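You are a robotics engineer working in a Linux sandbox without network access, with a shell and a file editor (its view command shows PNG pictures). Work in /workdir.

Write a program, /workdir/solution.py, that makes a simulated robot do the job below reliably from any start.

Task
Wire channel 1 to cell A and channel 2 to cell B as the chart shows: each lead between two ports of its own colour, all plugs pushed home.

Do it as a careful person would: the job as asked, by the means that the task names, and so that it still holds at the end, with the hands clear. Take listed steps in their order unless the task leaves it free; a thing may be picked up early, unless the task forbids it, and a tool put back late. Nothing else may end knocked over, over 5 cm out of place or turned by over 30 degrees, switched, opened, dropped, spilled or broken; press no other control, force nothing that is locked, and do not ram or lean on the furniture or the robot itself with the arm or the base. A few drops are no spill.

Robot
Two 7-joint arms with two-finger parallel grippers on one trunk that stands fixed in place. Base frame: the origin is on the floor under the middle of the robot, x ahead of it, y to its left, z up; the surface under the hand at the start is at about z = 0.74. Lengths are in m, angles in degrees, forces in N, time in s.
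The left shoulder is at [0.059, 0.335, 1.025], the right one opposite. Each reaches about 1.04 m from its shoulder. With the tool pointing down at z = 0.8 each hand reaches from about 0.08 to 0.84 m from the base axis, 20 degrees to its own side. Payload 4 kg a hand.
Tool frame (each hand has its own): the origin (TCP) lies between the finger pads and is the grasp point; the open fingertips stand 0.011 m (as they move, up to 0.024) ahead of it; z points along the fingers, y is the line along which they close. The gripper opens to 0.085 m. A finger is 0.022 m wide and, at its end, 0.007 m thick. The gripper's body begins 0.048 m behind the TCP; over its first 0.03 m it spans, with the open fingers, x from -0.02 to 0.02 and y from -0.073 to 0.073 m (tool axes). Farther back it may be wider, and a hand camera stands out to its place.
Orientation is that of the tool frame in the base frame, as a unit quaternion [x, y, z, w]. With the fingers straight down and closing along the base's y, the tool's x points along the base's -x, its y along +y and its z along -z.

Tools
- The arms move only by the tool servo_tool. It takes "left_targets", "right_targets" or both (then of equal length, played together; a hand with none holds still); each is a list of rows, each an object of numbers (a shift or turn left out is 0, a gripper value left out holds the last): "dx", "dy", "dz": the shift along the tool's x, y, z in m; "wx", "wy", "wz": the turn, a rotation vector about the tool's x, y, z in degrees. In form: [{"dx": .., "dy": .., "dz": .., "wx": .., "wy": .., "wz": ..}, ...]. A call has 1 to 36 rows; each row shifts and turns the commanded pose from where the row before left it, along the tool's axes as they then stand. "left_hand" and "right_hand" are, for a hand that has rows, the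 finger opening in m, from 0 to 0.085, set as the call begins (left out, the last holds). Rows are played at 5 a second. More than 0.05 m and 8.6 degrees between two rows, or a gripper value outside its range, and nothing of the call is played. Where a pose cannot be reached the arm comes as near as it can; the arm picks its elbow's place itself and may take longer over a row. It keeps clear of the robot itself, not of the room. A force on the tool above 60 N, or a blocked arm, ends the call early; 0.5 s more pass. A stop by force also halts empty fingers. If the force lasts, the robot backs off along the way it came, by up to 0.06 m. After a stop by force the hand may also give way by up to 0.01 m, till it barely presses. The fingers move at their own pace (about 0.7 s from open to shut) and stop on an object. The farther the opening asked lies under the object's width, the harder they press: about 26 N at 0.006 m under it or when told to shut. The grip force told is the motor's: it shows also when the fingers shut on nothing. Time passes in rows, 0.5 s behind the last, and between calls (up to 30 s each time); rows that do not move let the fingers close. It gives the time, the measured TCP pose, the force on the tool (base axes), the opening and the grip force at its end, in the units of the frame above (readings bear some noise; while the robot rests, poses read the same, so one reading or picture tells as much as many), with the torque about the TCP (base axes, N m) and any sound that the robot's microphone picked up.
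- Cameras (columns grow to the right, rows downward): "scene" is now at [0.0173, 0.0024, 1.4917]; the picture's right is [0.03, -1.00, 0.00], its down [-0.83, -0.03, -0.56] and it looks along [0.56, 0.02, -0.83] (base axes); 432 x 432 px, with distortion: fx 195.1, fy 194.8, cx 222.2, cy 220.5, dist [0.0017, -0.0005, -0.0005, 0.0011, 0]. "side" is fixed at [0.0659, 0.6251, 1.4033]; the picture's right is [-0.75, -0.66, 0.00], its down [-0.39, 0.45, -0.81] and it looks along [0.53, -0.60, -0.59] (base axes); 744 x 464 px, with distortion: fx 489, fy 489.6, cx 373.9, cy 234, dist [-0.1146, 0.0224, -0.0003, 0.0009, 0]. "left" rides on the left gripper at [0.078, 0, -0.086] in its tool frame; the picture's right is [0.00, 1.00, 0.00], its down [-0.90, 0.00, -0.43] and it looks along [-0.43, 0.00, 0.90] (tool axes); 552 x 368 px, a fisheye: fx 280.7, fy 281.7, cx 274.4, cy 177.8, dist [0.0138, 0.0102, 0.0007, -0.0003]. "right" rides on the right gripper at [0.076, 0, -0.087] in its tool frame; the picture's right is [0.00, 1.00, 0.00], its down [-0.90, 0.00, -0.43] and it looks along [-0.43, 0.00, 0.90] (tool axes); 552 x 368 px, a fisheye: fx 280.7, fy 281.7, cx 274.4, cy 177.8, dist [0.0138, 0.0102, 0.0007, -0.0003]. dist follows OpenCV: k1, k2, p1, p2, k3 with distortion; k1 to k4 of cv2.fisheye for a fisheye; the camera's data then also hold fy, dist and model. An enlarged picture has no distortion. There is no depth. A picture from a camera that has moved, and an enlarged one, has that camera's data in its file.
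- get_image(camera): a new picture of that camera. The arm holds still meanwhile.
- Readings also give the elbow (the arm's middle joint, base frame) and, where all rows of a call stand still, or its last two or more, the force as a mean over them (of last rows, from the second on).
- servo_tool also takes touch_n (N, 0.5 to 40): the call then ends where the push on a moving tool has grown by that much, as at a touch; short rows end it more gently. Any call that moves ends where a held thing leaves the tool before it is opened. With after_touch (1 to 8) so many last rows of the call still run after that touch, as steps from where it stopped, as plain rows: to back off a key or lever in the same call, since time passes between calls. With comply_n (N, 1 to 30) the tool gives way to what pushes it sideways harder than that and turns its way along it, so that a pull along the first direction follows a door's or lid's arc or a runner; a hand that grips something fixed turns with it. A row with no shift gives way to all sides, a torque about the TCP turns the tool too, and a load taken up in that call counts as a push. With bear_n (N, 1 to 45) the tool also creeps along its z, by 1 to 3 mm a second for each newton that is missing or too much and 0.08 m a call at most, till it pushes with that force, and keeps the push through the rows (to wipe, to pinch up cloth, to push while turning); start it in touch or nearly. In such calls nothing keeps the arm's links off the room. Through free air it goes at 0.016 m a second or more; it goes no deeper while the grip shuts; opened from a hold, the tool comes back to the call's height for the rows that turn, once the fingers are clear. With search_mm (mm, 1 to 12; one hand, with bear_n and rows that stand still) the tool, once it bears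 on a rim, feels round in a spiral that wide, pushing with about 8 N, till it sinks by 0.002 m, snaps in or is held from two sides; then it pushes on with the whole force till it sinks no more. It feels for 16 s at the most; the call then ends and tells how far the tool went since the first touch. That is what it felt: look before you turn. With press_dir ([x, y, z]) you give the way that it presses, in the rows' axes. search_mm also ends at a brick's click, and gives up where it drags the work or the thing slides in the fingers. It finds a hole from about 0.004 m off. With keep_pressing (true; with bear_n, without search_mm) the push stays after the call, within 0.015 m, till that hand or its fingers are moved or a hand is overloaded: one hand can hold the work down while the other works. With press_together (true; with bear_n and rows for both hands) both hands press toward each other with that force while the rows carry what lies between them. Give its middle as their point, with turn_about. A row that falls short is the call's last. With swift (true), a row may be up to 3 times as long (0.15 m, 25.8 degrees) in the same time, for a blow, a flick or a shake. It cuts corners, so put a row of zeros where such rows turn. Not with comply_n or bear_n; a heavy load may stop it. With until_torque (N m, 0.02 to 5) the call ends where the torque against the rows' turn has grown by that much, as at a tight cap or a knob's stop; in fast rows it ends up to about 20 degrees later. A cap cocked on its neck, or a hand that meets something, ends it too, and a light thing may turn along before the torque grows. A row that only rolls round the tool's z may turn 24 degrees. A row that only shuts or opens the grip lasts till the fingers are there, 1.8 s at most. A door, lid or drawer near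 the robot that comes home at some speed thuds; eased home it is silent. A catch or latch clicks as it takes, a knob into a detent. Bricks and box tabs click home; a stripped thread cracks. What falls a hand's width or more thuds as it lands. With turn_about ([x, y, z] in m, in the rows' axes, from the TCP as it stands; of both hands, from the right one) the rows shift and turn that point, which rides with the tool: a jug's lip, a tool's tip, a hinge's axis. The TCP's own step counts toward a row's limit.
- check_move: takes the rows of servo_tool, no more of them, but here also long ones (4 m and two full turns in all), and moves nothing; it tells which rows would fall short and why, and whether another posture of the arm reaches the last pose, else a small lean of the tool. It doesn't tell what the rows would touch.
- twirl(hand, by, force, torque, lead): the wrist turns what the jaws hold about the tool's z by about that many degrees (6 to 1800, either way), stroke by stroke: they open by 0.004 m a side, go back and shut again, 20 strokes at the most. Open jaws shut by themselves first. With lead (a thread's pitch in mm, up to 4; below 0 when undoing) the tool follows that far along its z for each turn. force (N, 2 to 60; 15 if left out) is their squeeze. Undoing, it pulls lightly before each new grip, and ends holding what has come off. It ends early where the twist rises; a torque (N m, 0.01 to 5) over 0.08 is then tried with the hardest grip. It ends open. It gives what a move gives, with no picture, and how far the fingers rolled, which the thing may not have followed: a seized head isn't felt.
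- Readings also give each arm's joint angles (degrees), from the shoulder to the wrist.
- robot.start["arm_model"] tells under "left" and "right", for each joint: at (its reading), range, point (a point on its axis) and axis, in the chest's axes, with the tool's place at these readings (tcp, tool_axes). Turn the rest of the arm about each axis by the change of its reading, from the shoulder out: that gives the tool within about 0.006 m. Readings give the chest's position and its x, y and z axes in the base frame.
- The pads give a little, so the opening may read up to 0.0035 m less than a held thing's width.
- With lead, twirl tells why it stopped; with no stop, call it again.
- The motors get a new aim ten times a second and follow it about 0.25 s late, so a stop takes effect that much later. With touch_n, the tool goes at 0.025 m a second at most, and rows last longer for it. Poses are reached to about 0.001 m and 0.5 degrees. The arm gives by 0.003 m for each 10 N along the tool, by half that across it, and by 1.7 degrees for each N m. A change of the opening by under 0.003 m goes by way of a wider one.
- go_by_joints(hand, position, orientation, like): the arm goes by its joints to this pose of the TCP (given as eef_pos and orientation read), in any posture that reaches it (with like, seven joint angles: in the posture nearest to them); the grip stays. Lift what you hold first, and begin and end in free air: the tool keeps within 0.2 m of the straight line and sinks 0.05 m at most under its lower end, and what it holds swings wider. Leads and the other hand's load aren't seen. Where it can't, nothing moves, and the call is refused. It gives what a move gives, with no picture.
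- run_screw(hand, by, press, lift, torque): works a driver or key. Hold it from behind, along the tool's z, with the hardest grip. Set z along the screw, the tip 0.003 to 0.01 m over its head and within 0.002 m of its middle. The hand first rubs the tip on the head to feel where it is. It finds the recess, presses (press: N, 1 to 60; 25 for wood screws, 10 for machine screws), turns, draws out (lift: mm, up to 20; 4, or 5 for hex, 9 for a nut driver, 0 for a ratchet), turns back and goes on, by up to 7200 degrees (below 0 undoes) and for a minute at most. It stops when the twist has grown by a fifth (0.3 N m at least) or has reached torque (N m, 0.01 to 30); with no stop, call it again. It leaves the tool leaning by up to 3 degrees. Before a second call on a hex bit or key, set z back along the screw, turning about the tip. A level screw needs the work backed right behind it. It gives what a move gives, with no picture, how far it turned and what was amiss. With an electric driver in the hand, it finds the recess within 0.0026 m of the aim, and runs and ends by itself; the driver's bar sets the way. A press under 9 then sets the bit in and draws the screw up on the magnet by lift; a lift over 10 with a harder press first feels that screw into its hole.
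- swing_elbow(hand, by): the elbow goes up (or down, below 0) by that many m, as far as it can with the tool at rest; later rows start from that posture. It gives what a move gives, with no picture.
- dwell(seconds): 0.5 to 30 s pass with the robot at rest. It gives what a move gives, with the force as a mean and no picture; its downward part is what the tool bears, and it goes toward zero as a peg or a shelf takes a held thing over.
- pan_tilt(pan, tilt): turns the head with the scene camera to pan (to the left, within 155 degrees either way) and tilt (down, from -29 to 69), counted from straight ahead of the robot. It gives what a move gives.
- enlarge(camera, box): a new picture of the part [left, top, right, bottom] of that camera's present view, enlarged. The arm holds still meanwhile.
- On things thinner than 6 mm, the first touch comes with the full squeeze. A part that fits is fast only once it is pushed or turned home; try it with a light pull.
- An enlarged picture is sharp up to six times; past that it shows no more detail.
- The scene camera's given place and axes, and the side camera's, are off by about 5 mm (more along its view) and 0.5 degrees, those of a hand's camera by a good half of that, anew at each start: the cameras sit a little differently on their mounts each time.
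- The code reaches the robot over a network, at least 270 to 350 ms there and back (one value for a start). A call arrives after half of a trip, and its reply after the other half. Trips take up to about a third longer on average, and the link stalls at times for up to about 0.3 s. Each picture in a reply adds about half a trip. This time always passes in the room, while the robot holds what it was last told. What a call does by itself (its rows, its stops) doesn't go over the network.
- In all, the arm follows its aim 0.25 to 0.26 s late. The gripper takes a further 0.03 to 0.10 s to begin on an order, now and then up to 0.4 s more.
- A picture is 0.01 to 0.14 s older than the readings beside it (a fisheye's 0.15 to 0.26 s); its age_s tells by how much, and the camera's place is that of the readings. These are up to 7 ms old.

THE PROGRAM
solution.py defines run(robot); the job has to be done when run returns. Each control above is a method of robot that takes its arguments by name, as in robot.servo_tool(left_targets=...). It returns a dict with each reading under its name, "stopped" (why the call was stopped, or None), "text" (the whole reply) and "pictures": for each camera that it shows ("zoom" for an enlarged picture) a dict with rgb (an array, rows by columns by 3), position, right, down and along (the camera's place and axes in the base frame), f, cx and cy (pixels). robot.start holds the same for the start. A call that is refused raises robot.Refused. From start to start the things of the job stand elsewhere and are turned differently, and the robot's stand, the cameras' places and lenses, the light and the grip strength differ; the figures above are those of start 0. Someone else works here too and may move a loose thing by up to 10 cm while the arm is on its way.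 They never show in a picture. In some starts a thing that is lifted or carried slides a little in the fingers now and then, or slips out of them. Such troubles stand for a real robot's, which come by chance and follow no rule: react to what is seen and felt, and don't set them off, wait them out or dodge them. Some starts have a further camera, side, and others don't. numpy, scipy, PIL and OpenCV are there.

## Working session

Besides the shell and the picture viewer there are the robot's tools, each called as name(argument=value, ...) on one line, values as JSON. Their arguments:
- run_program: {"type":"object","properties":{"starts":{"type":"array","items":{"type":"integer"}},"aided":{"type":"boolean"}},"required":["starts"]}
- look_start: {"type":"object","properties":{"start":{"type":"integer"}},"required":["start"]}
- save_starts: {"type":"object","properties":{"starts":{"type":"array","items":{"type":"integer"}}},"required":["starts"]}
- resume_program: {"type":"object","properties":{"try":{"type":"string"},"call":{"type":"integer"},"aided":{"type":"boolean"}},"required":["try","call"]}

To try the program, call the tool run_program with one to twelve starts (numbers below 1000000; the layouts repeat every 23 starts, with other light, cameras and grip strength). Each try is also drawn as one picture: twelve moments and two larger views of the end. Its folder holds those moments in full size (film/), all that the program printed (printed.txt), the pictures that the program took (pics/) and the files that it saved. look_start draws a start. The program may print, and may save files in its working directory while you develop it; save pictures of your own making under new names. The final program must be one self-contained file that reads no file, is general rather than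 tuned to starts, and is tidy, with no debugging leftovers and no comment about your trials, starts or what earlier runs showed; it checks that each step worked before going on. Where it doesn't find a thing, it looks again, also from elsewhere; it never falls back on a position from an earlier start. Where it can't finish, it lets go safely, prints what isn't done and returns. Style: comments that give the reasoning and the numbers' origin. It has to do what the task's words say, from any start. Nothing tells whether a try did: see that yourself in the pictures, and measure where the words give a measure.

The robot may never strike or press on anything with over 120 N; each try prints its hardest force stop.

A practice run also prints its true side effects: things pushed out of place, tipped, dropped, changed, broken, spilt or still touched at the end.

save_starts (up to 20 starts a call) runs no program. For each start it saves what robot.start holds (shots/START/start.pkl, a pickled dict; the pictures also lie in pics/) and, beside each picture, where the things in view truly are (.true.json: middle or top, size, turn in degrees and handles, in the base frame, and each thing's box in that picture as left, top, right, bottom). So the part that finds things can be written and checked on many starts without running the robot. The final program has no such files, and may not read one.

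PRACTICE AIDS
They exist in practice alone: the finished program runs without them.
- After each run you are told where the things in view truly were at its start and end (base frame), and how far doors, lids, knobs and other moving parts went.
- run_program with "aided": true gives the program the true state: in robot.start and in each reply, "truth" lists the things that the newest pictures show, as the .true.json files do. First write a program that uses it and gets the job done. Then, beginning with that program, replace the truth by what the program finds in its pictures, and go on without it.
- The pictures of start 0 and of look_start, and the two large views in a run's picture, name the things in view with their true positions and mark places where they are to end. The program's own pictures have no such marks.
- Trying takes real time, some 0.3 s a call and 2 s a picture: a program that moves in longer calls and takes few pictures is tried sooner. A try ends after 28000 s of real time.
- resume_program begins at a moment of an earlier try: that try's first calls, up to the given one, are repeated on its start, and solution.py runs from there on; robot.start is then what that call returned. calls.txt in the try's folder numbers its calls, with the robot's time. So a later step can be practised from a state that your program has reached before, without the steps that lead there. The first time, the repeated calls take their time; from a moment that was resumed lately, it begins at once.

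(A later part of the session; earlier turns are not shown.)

```bash
cd /workdir/dev; wc -l p*.py rec.py build.sh; cat build.sh; cat p1_base.py p2_ports.py
```

```text
  232 p1_base.py
  179 p2_ports.py
  430 p3_scene.py
  207 p4_grasp.py
  262 p5_hand.py
  224 p6_plan.py
   59 rec.py
    2 build.sh
 1595 total
#!/bin/sh
cd /workdir/dev; cat p[0-9]_*.py $1 > ../solution.py; python3 -m py_compile ../solution.py && wc -l ../solution.py
"""Wires channel 1 to cell A and channel 2 to cell B with six banana patch leads.

The chart joins WE to WE (red), RE to RE (green) and CE to CE (yellow). Seen from the robot the
ports stand in one row: cell A, channel 1, channel 2, cell B. The left hand serves the left six
ports and the right hand the right six.

The program measures the ports, and with them how each hand camera sits on its mount. Then, for
every plug, it surveys the table anew in stereo, follows the cables to see which plugs belong
together, chooses a plug and a free grasp, and feels the plug into its port until it snaps home.
Lengths are in metres, angles in degrees, forces in newtons.
"""
import itertools
from dataclasses import dataclass, replace

import cv2
import numpy as np
from scipy.ndimage import median_filter
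from scipy.optimize import least_squares
from scipy.spatial.transform import Rotation

HANDS = ("left", "right")
SIDE = {"left": 1, "right": -1}
UP = np.array([0.0, 0.0, 1.0])

# The equipment, measured in close pictures.
TABLE_Z = 0.74
BENCH_DEPTH = 0.30
PORT_Z = TABLE_Z + 0.045
BOX_TOP_Z = TABLE_Z + 0.097
CELL_TOP_Z = TABLE_Z + 0.135
RING_RADIUS = 0.009
PORT_PITCH = 0.042
# Middles of the four port triples, to the left of the row's middle; only a guide for finding them.
TRIPLE_OFFSETS = np.array([0.2325, 0.0755, -0.0755, -0.2325])
PLUG_WIDTH = 0.012
BODY_LENGTH = 0.030
PIN_LENGTH = 0.018
SLEEVE_LENGTH = 0.010
CABLE_RADIUS = 0.0018
CABLE_LENGTH = 0.345
LYING_Z = TABLE_Z + PLUG_WIDTH / 2
# From the middle of a plug's body to the tip of its pin, and back to where its cable starts.
TIP_AHEAD = BODY_LENGTH / 2 + PIN_LENGTH
TAIL_BEHIND = BODY_LENGTH / 2 + SLEEVE_LENGTH

# After white balance: hue, its tolerance, and the saturation of a pixel that the colour half
# covers on the pale bench. Brass pins count as yellow.
HUES = {"red": (1, 17, 0.30), "green": (145, 30, 0.18), "yellow": (45, 13, 0.32)}
COLOURS = tuple(HUES)

# The hand: nominal camera place in the tool frame, its lean from the tool's z, and how far the
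# nearly shut fingertips stand ahead of the TCP.
CAMERA_IN_TOOL = np.array([0.077, 0.0, -0.0866])
CAMERA_LEAN = 25.5
FINGER_AHEAD = 0.024
FINGER_WIDTH = 0.022
WIDE_OPEN = 0.085

# Parts of a hand camera's picture. Enlarged pictures are sharper and free of distortion.
WIDE_BOX = [96, 0, 456, 240]
HOVER_BOX = [176, 50, 376, 250]
GRIP_BOX = [211, 160, 341, 290]


def unit(vector):
    return vector / np.linalg.norm(vector, axis=-1, keepdims=True)


def rot(axis, degrees):
    return Rotation.from_euler(axis, degrees, degrees=True).as_matrix()


def heading(yaw):
    return np.array([np.cos(np.radians(yaw)), np.sin(np.radians(yaw)), 0.0])


def yaw_of(direction):
    return float(np.degrees(np.arctan2(direction[1], direction[0])))


def wrap(degrees):
    return (degrees + 180) % 360 - 180


def tool_axes(yaw, tilt):
    """The tool pointing down, leant by `tilt` so that the fingers point a little toward `yaw`."""
    return rot("z", yaw) @ rot("y", 180 - tilt)


def camera_pose(place, axes):
    """The tool pose that puts the hand camera at `place`."""
    return place - axes @ CAMERA_IN_TOOL, axes


class GiveUp(Exception):
    """The job cannot go on; the message says why."""


# ------------------------------------------------------------------------------------ pictures

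class View:
    """An enlarged picture of a hand camera: pinhole geometry and colour classes."""

    def __init__(self, picture, white, mount):
        rgb = np.asarray(picture["rgb"], np.float32)
        self.focal = float(picture["f"])
        self.centre = np.array([picture["cx"], picture["cy"]], float)
        self.told_origin = np.array(picture["position"], float)
        told = np.array([picture["right"], picture["down"], picture["along"]], float).T
        self.told_axes = Rotation.from_matrix(told).as_matrix()
        self.remount(mount)

        if white is None:
            # The bench is the brightest grey thing in a wide picture, so it shows the colour cast.
            darkest = rgb.min(axis=2)
            white = np.median(rgb[darkest >= np.percentile(darkest, 80)], axis=0)
        self.white = white
        balanced = cv2.GaussianBlur(rgb, (0, 0), 0.6) / white
        hue, saturation, self.value = cv2.split(cv2.cvtColor(balanced, cv2.COLOR_RGB2HSV))
        self.chroma = saturation * self.value
        # Dark pixels have a noisy hue, so a colour also needs some chroma.
        lit = np.clip((self.chroma - 0.04) / 0.04, 0, 1)
        self.cover = {colour: lit * (np.abs(wrap(hue - middle)) < spread) * np.clip(saturation / half - 0.5, 0, 1)
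                      for colour, (middle, spread, half) in HUES.items()}

    def remount(self, mount):
        """Corrects the told pose by a shift and a rotation vector, both in the camera's axes."""
        self.origin = self.told_origin + self.told_axes @ mount[:3]
        self.axes = self.told_axes @ Rotation.from_rotvec(mount[3:]).as_matrix()

    def project(self, points):
        local = (points - self.origin) @ self.axes
        return local[..., :2] / np.maximum(local[..., 2:], 1e-3) * self.focal + self.centre

    def scale(self, points):
        """Pixels per metre at points."""
        return self.focal / np.maximum((points - self.origin) @ self.axes[:, 2], 1e-3)

    def ray(self, pixel):
        return unit(self.axes @ np.append((pixel - self.centre) / self.focal, 1.0))

    def shows(self, point, margin=0):
        pixel = self.project(point)
        return bool(np.all(pixel > margin) and np.all(pixel < np.array(self.value.shape[::-1]) - margin))

    def rectify(self, image, corner, right, down, size):
        """Resamples `image` on the world grid corner + column * right + row * down."""
        lens = np.array([[self.focal, 0, self.centre[0]], [0, self.focal, self.centre[1]], [0, 0, 1]])
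        homography = lens @ self.axes.T @ np.column_stack([right, down, corner - self.origin])
        return cv2.warpPerspective(image, homography, size, flags=cv2.INTER_LINEAR | cv2.WARP_INVERSE_MAP)


# -------------------------------------------------------------------------------------- motion

def rows_along(pose, waypoints, counts):
    """Servo rows that lead from `pose` through the waypoints, each leg in `count` equal rows."""
    place, axes = pose
    rows = []
    for (goal, goal_axes), count in zip(waypoints, counts):
        shift = (goal - place) / count
        turn = Rotation.from_matrix(axes.T @ goal_axes).as_rotvec(degrees=True) / count
        for _ in range(count):
            values = np.concatenate([axes.T @ shift, turn])
            rows.append(dict(zip(("dx", "dy", "dz", "wx", "wy", "wz"), map(float, values))))
            axes = axes @ Rotation.from_rotvec(turn, degrees=True).as_matrix()
        place = goal
    return rows


def row_counts(pose, waypoints, step):
    """Rows needed for each leg; 7 degrees a row stays under the servo's limit of 8.6."""
    counts = []
    for (place, axes), (goal, goal_axes) in zip([pose] + waypoints, waypoints):
        angle = np.degrees(Rotation.from_matrix(axes.T @ goal_axes).magnitude())
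        counts.append(int(max(1, np.ceil(np.linalg.norm(goal - place) / step), np.ceil(angle / 7))))
    return counts


class Rig:
    """The robot's hands and their cameras."""

    STILL = {"dx": 0.0}
    MOST_ROWS = 36

    def __init__(self, robot):
        self.robot = robot
        self.reading = robot.start
        self.white = dict.fromkeys(HANDS)
        self.mount = {hand: np.zeros(6) for hand in HANDS}

    def pose(self, hand):
        return (np.array(self.reading[hand + "_eef_pos"]),
                Rotation.from_quat(self.reading[hand + "_orientation"]).as_matrix())

    def force(self, hand):
        return np.array(self.reading[hand + "_wrist_force"])

    def opening(self, hand):
        return self.reading[hand + "_gripper_width"]

    def servo(self, rows, **options):
        """Plays rows ({hand: rows}), in several calls if need be. False if it was stopped."""
        for first in range(0, len(next(iter(rows.values()))), self.MOST_ROWS):
            targets = {hand + "_targets": part[first:first + self.MOST_ROWS] for hand, part in rows.items()}
            self.reading = self.robot.servo_tool(**targets, **options)
            if self.reading["stopped"]:
                return False
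        return True

    def move(self, paths, step=0.04, grip=None, rest=1, **options):
        """Leads hands through waypoints ({hand: [(place, axes), ...]}, of equal number) together."""
        counts = np.max([row_counts(self.pose(hand), path, step) for hand, path in paths.items()], axis=0)
        rows = {hand: rows_along(self.pose(hand), path, counts) + [self.STILL] * rest
                for hand, path in paths.items()}
        if grip is not None:
            options.update({hand + "_hand": grip for hand in paths})
        return self.servo(rows, **options)

    def settle(self, hand, goal, within):
        """Joint friction leaves a move up to 2 mm short; small extra moves take that out."""
        for _ in range(3):
            if np.linalg.norm(self.pose(hand)[0] - goal[0]) > within:
                self.move({hand: [goal]})

    def grip(self, hand, opening):
        self.servo({hand: [self.STILL]}, **{hand + "_hand": opening})

    def look(self, hand, box):
        picture = self.robot.enlarge(camera=hand, box=box)["pictures"]["zoom"]
        view = View(picture, self.white[hand], self.mount[hand])
        self.white[hand] = view.white
        return view


# --------------------------------------------------------------------------------------- ports

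@dataclass(eq=False)
class Port:
    name: str
    hand: str
    colour: str
    place: np.ndarray
    inward: np.ndarray


@dataclass
class Row:
    """The line of the ports: its middle and the direction into the boxes."""
    middle: np.ndarray
    yaw: float

    def at(self, before, left, z):
        """The point that lies `before` the boxes' faces and `left` of the row's middle."""
        place = self.middle - before * heading(self.yaw) + left * heading(self.yaw + 90)
        return np.array([place[0], place[1], z])

    def before(self, points):
        return (self.middle - points) @ heading(self.yaw)

    def left(self, points):
        return (points - self.middle) @ heading(self.yaw + 90)

    def rest_pose(self, hand):
        """High up and out to the hand's own side, clear of the other hand's work."""
        return self.at(0.18, 0.42 * SIDE[hand], TABLE_Z + 0.29), tool_axes(self.yaw, 0)


def triple(middle, yaw):
    """The three ports about a middle one, from left to right."""
    return middle + np.outer([PORT_PITCH, 0, -PORT_PITCH], heading(yaw + 90))


def ring_blobs(view):
    """Places at port height of coloured blobs that have a ring's size and a dark surround."""
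    places = []
    for colour in COLOURS:
        count, labels, stats, centres = cv2.connectedComponentsWithStats(np.uint8(view.cover[colour] > 0.5))
        for label in range(1, count):
            left, top, wide, high, area = stats[label]
            ray = view.ray(centres[label])
            if ray[2] > -0.15:
                continue
            place = view.origin + ray * (PORT_Z - view.origin[2]) / ray[2]
            across = 2 * RING_RADIUS * view.scale(place)
            around = np.s_[max(top - 4, 0):top + high + 4, max(left - 4, 0):left + wide + 4]
            if (0.65 * across < max(wide, high) < 1.6 * across and area > 0.2 * across ** 2
                    and np.median(view.value[around][labels[around] != label]) < 0.6):
                places.append(place)
    return places


def fit_row(blobs):
    """The row of twelve ports that explains most blobs, and about how many ports it meets."""
    offsets = np.add.outer(TRIPLE_OFFSETS, [PORT_PITCH, 0, -PORT_PITCH]).ravel()
    best = (None, 0.0)
    for first, second in itertools.combinations(blobs, 2):
        span = first - second
        if np.linalg.norm(span) < 0.15 or abs(span[0]) > abs(span[1]):
            continue
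        left = unit(span) * np.sign(span[1])
        for offset in offsets:
            ports = first + np.outer(offsets - offset, left)
            miss = np.linalg.norm(ports[:, None] - np.array(blobs), axis=2).min(axis=1)
            met = np.maximum(0, 1 - (miss / 0.018) ** 2).sum()
            if met > best[1]:
                best = (Row(ports.mean(axis=0), yaw_of(left) - 90), met)
    return best


def find_row(rig):
    """Looks ahead with both hands, then from other places, until the row is plain."""
    blobs = []
    for ahead, aside, tilt in ((0.50, 0.17, 25), (0.56, 0.25, 22), (0.44, 0.15, 12), (0.50, 0.36, 25)):
        rig.move({hand: [(np.array([ahead, aside * SIDE[hand], TABLE_Z + 0.30]), tool_axes(0, tilt))]
                  for hand in HANDS}, grip=WIDE_OPEN, rest=2)
        for hand in HANDS:
            blobs += ring_blobs(rig.look(hand, WIDE_BOX))
        row, met = fit_row(blobs)
        # Half the row, shifted onto the other half, meets up to nine ports; so ask for more.
        if met > 9.5:
            return row
    raise GiveUp("the row of ports was not found")


def ring_in(view, guess, yaw):
    """Colour and pixel of the ring near `guess`, from its outline on the box's face, or None."""
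    reach, grain = 0.022, 0.0004
    size = int(2 * reach / grain)
    right, down = grain * heading(yaw - 90), -grain * UP
    corner = guess - size / 2 * (right + down)
    chroma = view.rectify(view.chroma, corner, right, down, (size, size))
    for colour in COLOURS:
        mask = view.rectify(view.cover[colour], corner, right, down, (size, size)) > 0.5
        if mask.sum() * grain ** 2 < RING_RADIUS ** 2:
            continue
        # Reflections on the glossy face have the rings' hues but are much dimmer.
        mask &= chroma > 0.55 * np.percentile(chroma[mask], 75)
        for outline in cv2.findContours(np.uint8(mask), cv2.RETR_EXTERNAL, cv2.CHAIN_APPROX_NONE)[0]:
            if len(outline) < 60:
                continue
            (column, line), diameters, _ = cv2.fitEllipse(outline)
            radii = np.array(diameters) * grain / 2
            fill = cv2.contourArea(outline) * grain ** 2 / (np.pi * radii.prod())
            if np.abs(radii - RING_RADIUS).max() < 0.0013 and abs(fill - 1) < 0.03:
                return colour, view.project(corner + column * right + line * down)
    return None


def adjust(views, middles, yaw):
    """Fits the camera's mounting error and two port triples to the rings seen in `views`.

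    Returns the mounting error, the triples' middles, the row's yaw, the colours seen at each of
    the six ports and the mean miss in pixels.
    """
    guesses = np.concatenate([triple(middle, yaw) for middle in middles])
    seen = [(view, index, *ring) for view in views for index, guess in enumerate(guesses)
            if (ring := ring_in(view, guess, yaw))]

    def misses(x):
        for view in views:
            view.remount(x[:6])
        ports = np.concatenate([triple(np.append(xy, PORT_Z), x[10]) for xy in x[6:10].reshape(2, 2)])
        # The mount is told to about 3 mm and 0.3 degrees, a ring found to about 0.2 pixels.
        return np.concatenate([view.project(ports[index]) - pixel for view, index, _, pixel in seen]
                              + [0.2 * x[:3] / 0.003, 0.2 * x[3:6] / 0.005])

    fit = least_squares(misses, np.concatenate([np.zeros(6), middles[:, :2].ravel(), [yaw]]),
                        x_scale=[0.001] * 10 + [0.1], loss="soft_l1", f_scale=0.4)
    colours = [[colour for _, at, colour, _ in seen if at == index] for index in range(6)]
    middles = np.column_stack([fit.x[6:10].reshape(2, 2), [PORT_Z] * 2])
    return fit.x[:6], middles, fit.x[10], colours, np.abs(misses(fit.x)).mean()


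def measure_ports(rig, row, hand):
    """Finds the hand's six ports and calibrates its camera on them.

    The told camera pose is several millimetres off, more than a pin has room in its hole. That
    error turns with the hand while the ports stay put, so views from several sides separate them.
    """
    names = ("cell A", "channel 1") if hand == "left" else ("channel 2", "cell B")
    offsets = TRIPLE_OFFSETS[:2] if hand == "left" else TRIPLE_OFFSETS[2:]
    middles, yaw = np.array([row.at(0, offset, PORT_Z) for offset in offsets]), row.yaw
    other = HANDS[hand == "left"]
    # Turn of the hand, its tilt, and the camera's elevation and distance as seen from the ports.
    stands = [(0, 10, 58, 0.27), (-28, 25, 44, 0.24), (0, 42, 28, 0.22), (28, 25, 44, 0.24),
              (14, 35, 36, 0.22), (-14, 18, 50, 0.23), (-18, 38, 32, 0.23)]
    views = []
    for turn, tilt, elevation, distance in stands:
        back = UP * np.sin(np.radians(elevation)) - heading(yaw + turn) * np.cos(np.radians(elevation))
        stand = camera_pose(middles.mean(axis=0) + distance * back, tool_axes(yaw + turn, tilt))
        rig.move({hand: [stand], other: [row.rest_pose(other)]}, rest=2)
        views.append(rig.look(hand, WIDE_BOX))
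        if len(views) < 4:
            continue
        # The second pass looks for the rings again where the first one put them.
        for _ in range(2):
            rig.mount[hand], middles, yaw, seen, miss = adjust(views, middles, yaw)
        colours = [max(COLOURS, key=votes.count) for votes in seen]
        if (miss < 0.4 and sum(map(len, seen)) >= 18 and all(seen)
                and set(colours[:3]) == set(colours[3:]) == set(COLOURS)):
            places = np.concatenate([triple(middle, yaw) for middle in middles])
            return [Port(f"{colour} port of {names[index // 3]}", hand, colour, place, heading(yaw))
                    for index, (colour, place) in enumerate(zip(colours, places))]
    raise GiveUp(f"the ports of {names[0]} and {names[1]} could not be measured")


def find_ports(rig):
    row = find_row(rig)
    ports = [port for hand in HANDS for port in measure_ports(rig, row, hand)]
    middle = np.mean([port.place for port in ports], axis=0)
    return Row(middle, yaw_of(ports[0].place - ports[-1].place) - 90), ports
```

```bash
cd /workdir/dev; cat p3_scene.py
```

```text
# --------------------------------------------------------------------------------------- plugs

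@dataclass(eq=False)
class Plug:
    """`place` is the middle of the body; the axes' x runs along the pin; `cable` starts at the sleeve."""
    colour: str
    place: np.ndarray
    axes: np.ndarray
    misfit: float = 0.0
    port: Port = None
    cable: np.ndarray = None
    partner: "Plug" = None

    @property
    def yaw(self):
        return yaw_of(self.axes[:, 0])

    @property
    def pitch(self):
        """Above 0 with the pin pointing down."""
        return float(-np.degrees(np.arcsin(self.axes[2, 0])))

    def along(self, distance):
        return self.place + np.multiply.outer(distance, self.axes[:, 0])

    def gap(self, port):
        """How far the body's front is from a port's face."""
        return (port.place - self.along(BODY_LENGTH / 2)) @ port.inward

    def join(self, other, cable):
        self.partner, self.cable, other.partner, other.cable = other, cable, self, cable[::-1]


def plug_axes(yaw, pitch=0.0):
    return rot("z", yaw) @ rot("y", pitch)


def plug_at(port, gap=0.0):
    return Plug(port.colour, port.place - (BODY_LENGTH / 2 + gap) * port.inward, plug_axes(yaw_of(port.inward)))


# The parts of a plug, each the convex hull of some balls: (centres, radii).
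EDGE_RADIUS = 0.0018
BODY = (np.array(list(itertools.product((-1, 1), repeat=3)))
        * (np.array([BODY_LENGTH, PLUG_WIDTH, PLUG_WIDTH]) / 2 - EDGE_RADIUS), np.full(8, EDGE_RADIUS))
SLEEVE = (np.array([[-BODY_LENGTH / 2, 0, 0], [0.001 - TAIL_BEHIND, 0, 0]]), np.array([0.0036, 0.0024]))
STUB = (np.array([[-TAIL_BEHIND, 0, 0], [-TAIL_BEHIND - 0.012, 0, 0]]), np.full(2, CABLE_RADIUS))
PIN = (np.array([[BODY_LENGTH / 2, 0, 0], [TIP_AHEAD - 0.002, 0, 0]]), np.full(2, 0.002))
PLASTIC = (BODY, SLEEVE, STUB)
COMPASS = np.array([heading(angle)[:2] for angle in range(0, 360, 30)])
# A port's ring and the plug's mirror image in the glossy face, as a part of the plug that is home.
RING = (np.array([[BODY_LENGTH / 2 + depth, *(RING_RADIUS * way)] for depth in (0, 0.04) for way in COMPASS]),
        np.zeros(2 * len(COMPASS)))
# A cable is kept as points this far apart; each plug stands for its half of them.
CABLE_STEP = 0.005
HALF_CABLE = int(CABLE_LENGTH / 2 / CABLE_STEP) + 2
# Misfits: a plug in plain view stays under the first, a thing that is no plug is over the second.
CLEAN, DOUBTFUL = 0.15, 0.5


def outside(view, pixels, plug, parts):
    """How far pixels (columns of x, y, 1) lie outside the outline of some parts; below 0 inside it."""
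    gaps = []
    for centres, radii in parts:
        centres = plug.place + centres @ plug.axes.T
        spots = view.project(centres)
        corners = spots[cv2.convexHull(np.float32(spots), returnPoints=False).ravel()]
        edges = unit(corners[np.arange(len(corners)) - 1] - corners + 1e-9)[:, ::-1] * [1, -1]
        normals = np.concatenate([edges, -edges, COMPASS])
        reach = (normals @ spots.T + radii * view.scale(centres)).max(axis=1)
        gaps.append((np.float32(np.column_stack([normals, -reach])) @ pixels).max(axis=0))
    return np.min(gaps, axis=0)


class Outline:
    """The pixels round a plug in one view, for comparing with the outline that a pose gives."""

    MARGIN = 0.005

    def __init__(self, view, plug, known=()):
        """`known` lists other things of the plug's colour, as (plug, parts)."""
        self.view = view
        scale = view.scale(plug.place)
        spots = view.project(plug.along(np.array([-TAIL_BEHIND, TIP_AHEAD])))
        # About 0.8 mm between samples is as fine as the fit needs, whatever the picture's scale.
        self.stride = max(1, int(round(0.0008 * scale)))
        reach = (self.MARGIN + PLUG_WIDTH) * scale
        low = np.maximum(spots.min(axis=0) - reach, 0).astype(int)
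        high = np.minimum(spots.max(axis=0) + reach, view.value.shape[::-1]).astype(int)
        pixels = np.mgrid[low[0]:high[0]:self.stride, low[1]:high[1]:self.stride, 1:2].reshape(3, -1)
        pixels = pixels[:, outside(view, pixels, plug, (BODY, SLEEVE, PIN)) < self.MARGIN * scale]
        self.pixels, at = np.ascontiguousarray(pixels, np.float32), (pixels[1], pixels[0])
        self.own = view.cover[plug.colour][at]
        self.others = sum(view.cover[colour][at] for colour in COLOURS if colour != plug.colour)
        self.bench = np.clip((view.value[at] - 0.6) / 0.2, 0, 1) * (1 - self.own - self.others)
        self.known = np.minimum(sum(self.inside(*thing) for thing in known), self.own)
        self.body_area = BODY_LENGTH * PLUG_WIDTH * (scale / self.stride) ** 2
        # Next to a yellow plug its brass pin may or may not pass for plastic.
        self.pin_doubt = float(plug.colour == "yellow")

    def inside(self, plug, parts):
        return np.clip(0.5 - outside(self.view, self.pixels, plug, parts) / (2.0 * self.stride), 0, 1)

    def misses(self, plug):
        plastic = self.inside(plug, PLASTIC)
        pin = np.minimum(self.inside(plug, [PIN]), 1 - plastic)
        expected = np.maximum(plastic + pin * self.own * self.pin_doubt, self.known)
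        # Another colour may be a cable lying across the plug, so it says nothing either way.
        return np.concatenate([(expected - self.own) * (1 - self.others), pin * self.bench])


def fit_plug(views, guess, shifts, turns=(0, 0, 0), known=()):
    """Moves `guess` until its outline matches the views.

    `shifts` are the vectors along which it may plausibly move, `turns` the degrees by which it may
    turn about its own x, y, z. The result's misfit is the mismatched area as a share of the body's.
    """
    outlines = [Outline(view, guess, known) for view in views]
    ways = np.array([[*shift, 0, 0, 0] for shift in shifts] + [[0, 0, 0, *turn] for turn in np.diag(turns) if turn.any()])

    def posed(x):
        change = x @ ways
        turn = Rotation.from_rotvec(change[3:], degrees=True).as_matrix()
        return Plug(guess.colour, guess.place + change[:3], guess.axes @ turn)

    def misses(x):
        plug = posed(x)
        return np.concatenate([outline.misses(plug) for outline in outlines] + [x])

    def slopes(x):
        here = misses(x)
        return np.column_stack([(misses(x + step) - here) / 0.02 for step in 0.02 * np.eye(len(x))])

    fit = least_squares(misses, np.zeros(len(ways)), slopes, max_nfev=10, ftol=0.02)
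    plug = posed(fit.x)
    plug.misfit = float(np.sum(fit.fun[:-len(ways)] ** 2) / sum(outline.body_area for outline in outlines))
    return plug


def best_fit(fits):
    """The first clean one of some fits, else the best."""
    tried = []
    for fit in fits:
        if fit.misfit < CLEAN:
            return fit
        tried.append(fit)
    return min(tried, key=lambda fit: fit.misfit)


def plug_pattern(yaw, grain):
    """A plug seen from above on a map whose rows run back and whose columns run to the right.

    Its product with a colour's map is 1 on a clean plug and under 0.4 on cables.
    """
    reach = int(0.045 / grain)
    back, right = np.mgrid[-reach:reach + 1, -reach:reach + 1] * grain
    cos, sin = heading(yaw)[:2]
    along, across = -back * cos - right * sin, np.abs(back * sin - right * cos)
    lengthwise = np.abs(along) < BODY_LENGTH / 2
    zones = ((0.9, lengthwise & (across < PLUG_WIDTH / 2)),
             (0.1, (along < -BODY_LENGTH / 2) & (along > -0.042) & (across < CABLE_RADIUS)),
             (-0.3, lengthwise & (np.abs(across - 0.009) < 0.002)),
             (-0.2, (np.abs(np.abs(along) - 0.021) < 0.004) & (np.abs(across - 0.006) < 0.002)))
    return np.float32(sum(weight * zone / zone.sum() for weight, zone in zones))


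# --------------------------------------------------------------------------------------- scene

class Scene:
    """What lies in front of the boxes: coloured voxels, the plugs, and the cables that join them."""

    GRAIN = 0.00125
    DEPTH, HALF_WIDTH = 0.38, 0.45
    # The layers start under the bench, so that the middle of a lying cable's smear is its height.
    LAYERS = np.arange(TABLE_Z - 0.009, TABLE_Z + 0.075, 0.003)
    # A way along a cable that costs this much has crossed 10 cm of bare bench.
    LOST = 30

    def __init__(self, row, views, ports):
        self.row, self.views = row, views
        self.carve()
        self.plugs = [plug for port in ports if (plug := self.plug_in(port))]
        for colour in COLOURS:
            self.find_loose(colour)
            self.pair(colour)
        self.strays = np.concatenate([self.unexplained(colour) for colour in COLOURS])

    def cell(self, points):
        """(row, column) on the maps."""
        return np.stack([self.row.before(points), self.HALF_WIDTH - self.row.left(points)], -1) / self.GRAIN

    def point(self, line, column, z):
        return self.row.at(line * self.GRAIN, self.HALF_WIDTH - column * self.GRAIN, z)

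    def read(self, image, points):
        cells = np.clip(np.rint(self.cell(points)).astype(int), 0, np.array(image.shape) - 1)
        return image[cells[..., 0], cells[..., 1]]

    def blank(self, image, points, radius):
        """Clears a line through some points from a map."""
        corners = np.int32(np.rint(self.cell(points))[:, ::-1])
        cv2.polylines(image, [corners], False, 0, int(2 * radius / self.GRAIN))

    def blank_plug(self, image, plug, radius):
        self.blank(image, plug.along(np.array([-0.018, 0.018])), radius)

    def coloured(self, colour):
        return [plug for plug in self.plugs if plug.colour == colour]

    def carve(self):
        """Keeps the voxels that two views see in one colour and no view sees as bare."""
        size = (int(2 * self.HALF_WIDTH / self.GRAIN), int(self.DEPTH / self.GRAIN))
        right, back = self.GRAIN * heading(self.row.yaw - 90), -self.GRAIN * heading(self.row.yaw)
        evidence = []
        for view in self.views:
            covers = [view.cover[colour] for colour in COLOURS]
            bare = np.clip(1 - sum(covers), 0, 1)
            # From 4.5 degrees under the camera's axis on, dark things may be its own fingers.
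            fingers = np.s_[int(view.centre[1] + 0.08 * view.focal):]
            bare[fingers] *= view.value[fingers] > 0.6
            evidence.append(np.uint8(np.dstack(covers + [bare]) * 32))
        voxels = []
        for z in self.LAYERS:
            votes = np.array(cv2.split(sum(view.rectify(image, self.point(0, 0, z), right, back, size)
                                           for view, image in zip(self.views, evidence))))
            most = votes[:3].max(axis=0)
            voxels.append((votes[:3] == most) & (most > 48) & (votes[3] < 8 + most // 4))
        voxels = np.array(voxels)
        # The rings on the faces are not things on the bench.
        voxels[:, :, :int(0.004 / self.GRAIN)] = False
        counts = voxels.sum(axis=0, dtype=np.uint8)
        heights = sum(z * layer for z, layer in zip(np.float32(self.LAYERS), voxels)) / np.maximum(counts, 1)
        # A patch that holds a 36 mm square is a label or the like, and no lead.
        square = np.ones((int(0.036 / self.GRAIN),) * 2, np.uint8)
        for count in counts:
            count[cv2.dilate(cv2.erode(count, square), square, iterations=2) > 0] = 0
        self.maps = dict(zip(COLOURS, np.float32(counts > 0)))
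        self.heights = dict(zip(COLOURS, np.maximum(heights, TABLE_Z + CABLE_RADIUS)))

    def views_of(self, place):
        """The three views that look most nearly straight down on a place."""
        views = [view for view in self.views if view.shows(place, 20)]
        return sorted(views, key=lambda view: np.linalg.norm((view.origin - place)[:2]))[:3]

    def plug_in(self, port):
        """The plug whose pin is in a port, or None."""
        home = plug_at(port)
        body = home.along(np.linspace(-0.024, 0.004, 15))
        if np.mean(self.read(self.heights[port.colour], body) > PORT_Z - 0.018) < 0.4:
            return None
        views = self.views_of(home.place)
        plug = best_fit(fit_plug(views, plug_at(port, gap), 0.004 * np.eye(3), known=[(home, [RING])]) for gap in (0.0, 0.01))
        off = plug.axes.T @ (plug.place - home.place)
        if plug.misfit > DOUBTFUL or np.abs(off[1:]).max() > 0.005 or plug.gap(port) > PIN_LENGTH - 0.003:
            return None
        plug.port = port
        return plug

    def find_loose(self, colour):
        own = self.maps[colour].copy()
        seated = self.coloured(colour)
        for plug in seated:
            self.blank_plug(own, plug, 0.008)
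        # A cable of another colour may cover part of a plug: count it as half.
        image = np.maximum(own, 0.5 * np.max([self.maps[other] for other in COLOURS if other != colour], axis=0))
        yaws = np.arange(0, 360, 10)
        patterns = np.array([plug_pattern(yaw, self.GRAIN) for yaw in yaws])
        cells = np.argwhere(cv2.blur(own, (7, 7)) > 0.62)
        windows = np.lib.stride_tricks.sliding_window_view(np.pad(image, patterns.shape[1] // 2), patterns.shape[1:])
        scores = np.concatenate([np.tensordot(windows[part[:, 0], part[:, 1]], patterns, axes=([1, 2], [1, 2]))
                                 for part in np.array_split(cells, 1 + len(cells) // 1000)])
        wanted = max(4 - len(seated), 0)
        found = []
        for _ in range(wanted + 5):
            if not scores.size or scores.max() < 0.45 or sum(plug.misfit < CLEAN for plug in found) == wanted:
                break
            index, turn = np.unravel_index(scores.argmax(), scores.shape)
            line, column = cells[index]
            z = np.median(self.heights[colour][max(line - 2, 0):line + 3, max(column - 2, 0):column + 3])
            guess = Plug(colour, self.point(line, column, max(z, LYING_Z)), plug_axes(self.row.yaw + yaws[turn]))
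            plug = self.fit_any_way(guess, seated + found)
            if plug.misfit < 2 * DOUBTFUL and all(np.linalg.norm(plug.place - other.place) > 0.009 for other in seated + found):
                found.append(plug)
            untried = np.ones(own.shape, np.float32)
            self.blank_plug(untried, plug, 0.007)
            self.blank_plug(untried, guess, 0.004)
            scores[untried[cells[:, 0], cells[:, 1]] == 0] = 0
        # Plugs that lie side by side spoil each other's fit until both are known.
        for index, plug in enumerate(found):
            if plug.misfit > CLEAN and any(np.linalg.norm(plug.place - other.place) < 0.03 for other in found[index + 1:]):
                found[index] = self.fit_any_way(plug, seated + found[:index] + found[index + 1:])
        found = sorted((plug for plug in found if plug.misfit < DOUBTFUL), key=lambda plug: plug.misfit)
        self.plugs += found[:wanted]

    def fit_any_way(self, guess, others):
        """The map hardly tells a plug's front from its back, or its pitch; the views do."""
        views = self.views_of(guess.place)
        if len(views) < 2:
            return Plug(guess.colour, guess.place, guess.axes, misfit=np.inf)
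        known = [(other, PLASTIC) for other in others if np.linalg.norm(other.place - guess.place) < 0.06]
        # Most plugs point toward the boxes, and only one that is off the bench can be steep.
        yaws = sorted((guess.yaw, guess.yaw + 180), key=lambda yaw: abs(wrap(yaw - self.row.yaw)))
        pitches = (0, 35, -35) if guess.place[2] > LYING_Z + 0.005 else (0,)
        plug = best_fit(fit_plug(views, Plug(guess.colour, guess.place, plug_axes(yaw, pitch)),
                                 np.diag([0.005, 0.005, 0.008]), (15, 10, 10), known)
                        for pitch, yaw in itertools.product(pitches, yaws))
        # The bench tells the height of a plug that lies flat better than the pictures do.
        if plug.place[2] < LYING_Z + 0.001 and abs(plug.pitch) < 4:
            plug.place[2], plug.axes = LYING_Z, plug_axes(plug.yaw)
        return plug

    def pair(self, colour):
        """Joins the plugs of one colour two and two, by the cables that run between them."""
        plugs = self.coloured(colour)
        own = self.maps[colour].copy()
        for plug in plugs:
            self.blank_plug(own, plug, 0.006)
        gap = cv2.distanceTransform(np.uint8(own == 0), cv2.DIST_L2, 3) * self.GRAIN
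        covered = np.max(list(self.maps.values()), axis=0) > 0
        # Cost of a step: none on the cable's middle, a little where something else may hide it.
        cost = np.minimum(0.2 * (1 - cv2.blur(own, (3, 3))) + np.minimum(gap / 0.003, 1.5), np.where(covered, 0.5, 9))
        # Near the robot a loop may leave the pictures or hang over the bench's edge.
        unseen = np.s_[int(BENCH_DEPTH / self.GRAIN):]
        cost[unseen] = np.minimum(cost[unseen], 0.4)
        routes = {(plug, other): route for plug in plugs
                  for other, route in self.follow(plug, [other for other in plugs if other is not plug], cost).items()}
        best = (0.0, ())
        for order in itertools.permutations(plugs):
            pairs = [pair for pair in zip(order[::2], order[1::2]) if routes.get(pair, (np.inf,))[0] < self.LOST]
            best = max(best, (sum(self.LOST - routes[pair][0] for pair in pairs), pairs), key=lambda choice: choice[0])
        for first, second in best[1]:
            first.join(second, self.raised(colour, routes[first, second][1]))

        rest = sorted((plug for plug in plugs if not plug.partner), key=lambda plug: self.row.left(plug.place))
        for plug in rest:
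            route_cost, route = routes[plug, None]
            plug.cable = self.raised(colour, route)
            # A plug that is hidden still lies at the end of its cable.
            if len(self.coloured(colour)) < 4 and route_cost < self.LOST and 0 < self.row.before(route[-1]) < BENCH_DEPTH:
                axes = plug_axes(yaw_of(route[-1] - route[-4]))
                self.plugs.append(Plug(colour, route[-1] + TAIL_BEHIND * axes[:, 0], axes, misfit=np.inf))
                plug.join(self.plugs[-1], plug.cable)
        # Where a cable could not be followed all the way, neighbours belong together.
        if len(plugs) == 4:
            for first, second in zip(rest[::2], rest[1::2]):
                first.partner, second.partner = second, first

    def raised(self, colour, cable):
        """Gives the points of a cable their heights."""
        seen = self.read(self.maps[colour], cable) > 0
        if seen.any():
            # Where cables cross, ghost voxels give single wrong heights.
            heights = median_filter(self.read(self.heights[colour], cable[seen]), 7, mode="nearest")
            cable[:, 2] = np.interp(np.arange(len(cable)), np.flatnonzero(seen), heights)
        return cable

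    def follow(self, plug, others, cost):
        """Beam search along the cable. Gives (cost, points on the way) for each plug that it
        reaches, and under None for the best way of a cable's length, wherever that ends."""
        step = CABLE_STEP
        turns = np.radians([0, -5, 5, -11, 11, -20, 20, -32, 32, -50, 50])
        paths = plug.along(np.array([[-TAIL_BEHIND]]))
        angles, costs = np.radians([plug.yaw + 180]), np.zeros(1)
        routes = {}
        for count in range(1, int(1.12 * CABLE_LENGTH / step)):
            parents = np.repeat(np.arange(len(paths)), len(turns))
            angles = np.add.outer(angles, turns).ravel()
            ways = np.column_stack([np.cos(angles), np.sin(angles), 0 * angles])
            ends = paths[parents, -1] + step * ways
            # Cables bend gently, so at a crossing the straight way on is the cheap one.
            costs = np.add.outer(costs, 2.5 * turns ** 2).ravel() + self.read(cost, ends)
            order = np.argsort(costs)
            states = np.column_stack([ends[order, :2] / 0.002, angles[order] / 0.12]).round() @ [1e8, 1e4, 1]
            keep = order[np.sort(np.unique(states, return_index=True)[1])[:300]]
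            paths = np.concatenate([paths[parents[keep]], ends[keep, None]], axis=1)
            angles, costs, ways = angles[keep], costs[keep], ways[keep]
            if count == int(0.96 * CABLE_LENGTH / step):
                routes[None] = (costs[0], paths[0].copy())
            for other in others * (count * step > 0.7 * CABLE_LENGTH):
                miss = np.linalg.norm((paths[:, -1] - other.along(-TAIL_BEHIND))[:, :2], axis=1)
                # Seen from above a cable that rises to a port is up to a tenth shorter.
                total = costs + (max(abs(count * step / CABLE_LENGTH - 0.98) - 0.05, 0) / 0.03) ** 2
                total = np.where((miss < step) & (ways @ heading(other.yaw) > 0.6), total, np.inf)
                if total.min() < routes.get(other, (np.inf,))[0]:
                    routes[other] = (total.min(), paths[total.argmin()].copy())
        return routes

    def unexplained(self, colour):
        """Points of coloured patches that belong to no known plug or cable."""
        own = self.maps[colour].copy()
        own[:int(0.012 / self.GRAIN)] = 0
        for plug in self.coloured(colour):
            self.blank_plug(own, plug, 0.015)
            self.blank(own, plug.cable[:HALF_CABLE], 0.007)
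        _, labels, stats, _ = cv2.connectedComponentsWithStats(np.uint8(own))
        # Ghost voxels make specks of up to 30 cells.
        cells = np.argwhere((own > 0) & (stats[labels, cv2.CC_STAT_AREA] > 30))
        cells = cells[(cells % 2 == 0).all(axis=1)]
        return np.array([self.point(*cell, self.heights[colour][tuple(cell)]) for cell in cells]).reshape(-1, 3)


def survey_views(rig, row, shift):
    """Three views with each hand, set in a triangle so that cables of any direction get a height.

    `shift` moves the cameras back and to the left, for a second look from elsewhere.
    """
    stands = [(0.22, 0.11), (0.12, 0.0), (0.22, -0.11)]
    if sum(row.left(rig.pose(hand)[0]) for hand in HANDS) < 0:
        stands.reverse()
    views = []
    for before, left in np.add(stands, shift):
        z = TABLE_Z + 0.36
        # The ports come just above the fingertips, which leaves the rest of the picture to the bench.
        tilt = max(np.degrees(np.arctan2(before, z - PORT_Z)) - CAMERA_LEAN - 3, -3)
        axes = rot("z", row.yaw) @ rot("x", -100 * left) @ tool_axes(0, tilt)
        rig.move({hand: [camera_pose(row.at(before, 0.18 * SIDE[hand] + left, z), axes)] for hand in HANDS},
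                 grip=WIDE_OPEN, rest=2)
        views += [rig.look(hand, WIDE_BOX) for hand in HANDS]
    return views


def survey(rig, row, ports, shift):
    """The scene; if plugs are missing from it, with more views from other places."""
    views = survey_views(rig, row, (0, 0))
    scene = Scene(row, views, ports)
    if sum(plug.misfit < DOUBTFUL for plug in scene.plugs) < len(ports):
        scene = Scene(row, views + survey_views(rig, row, shift), ports)
    return scene
```

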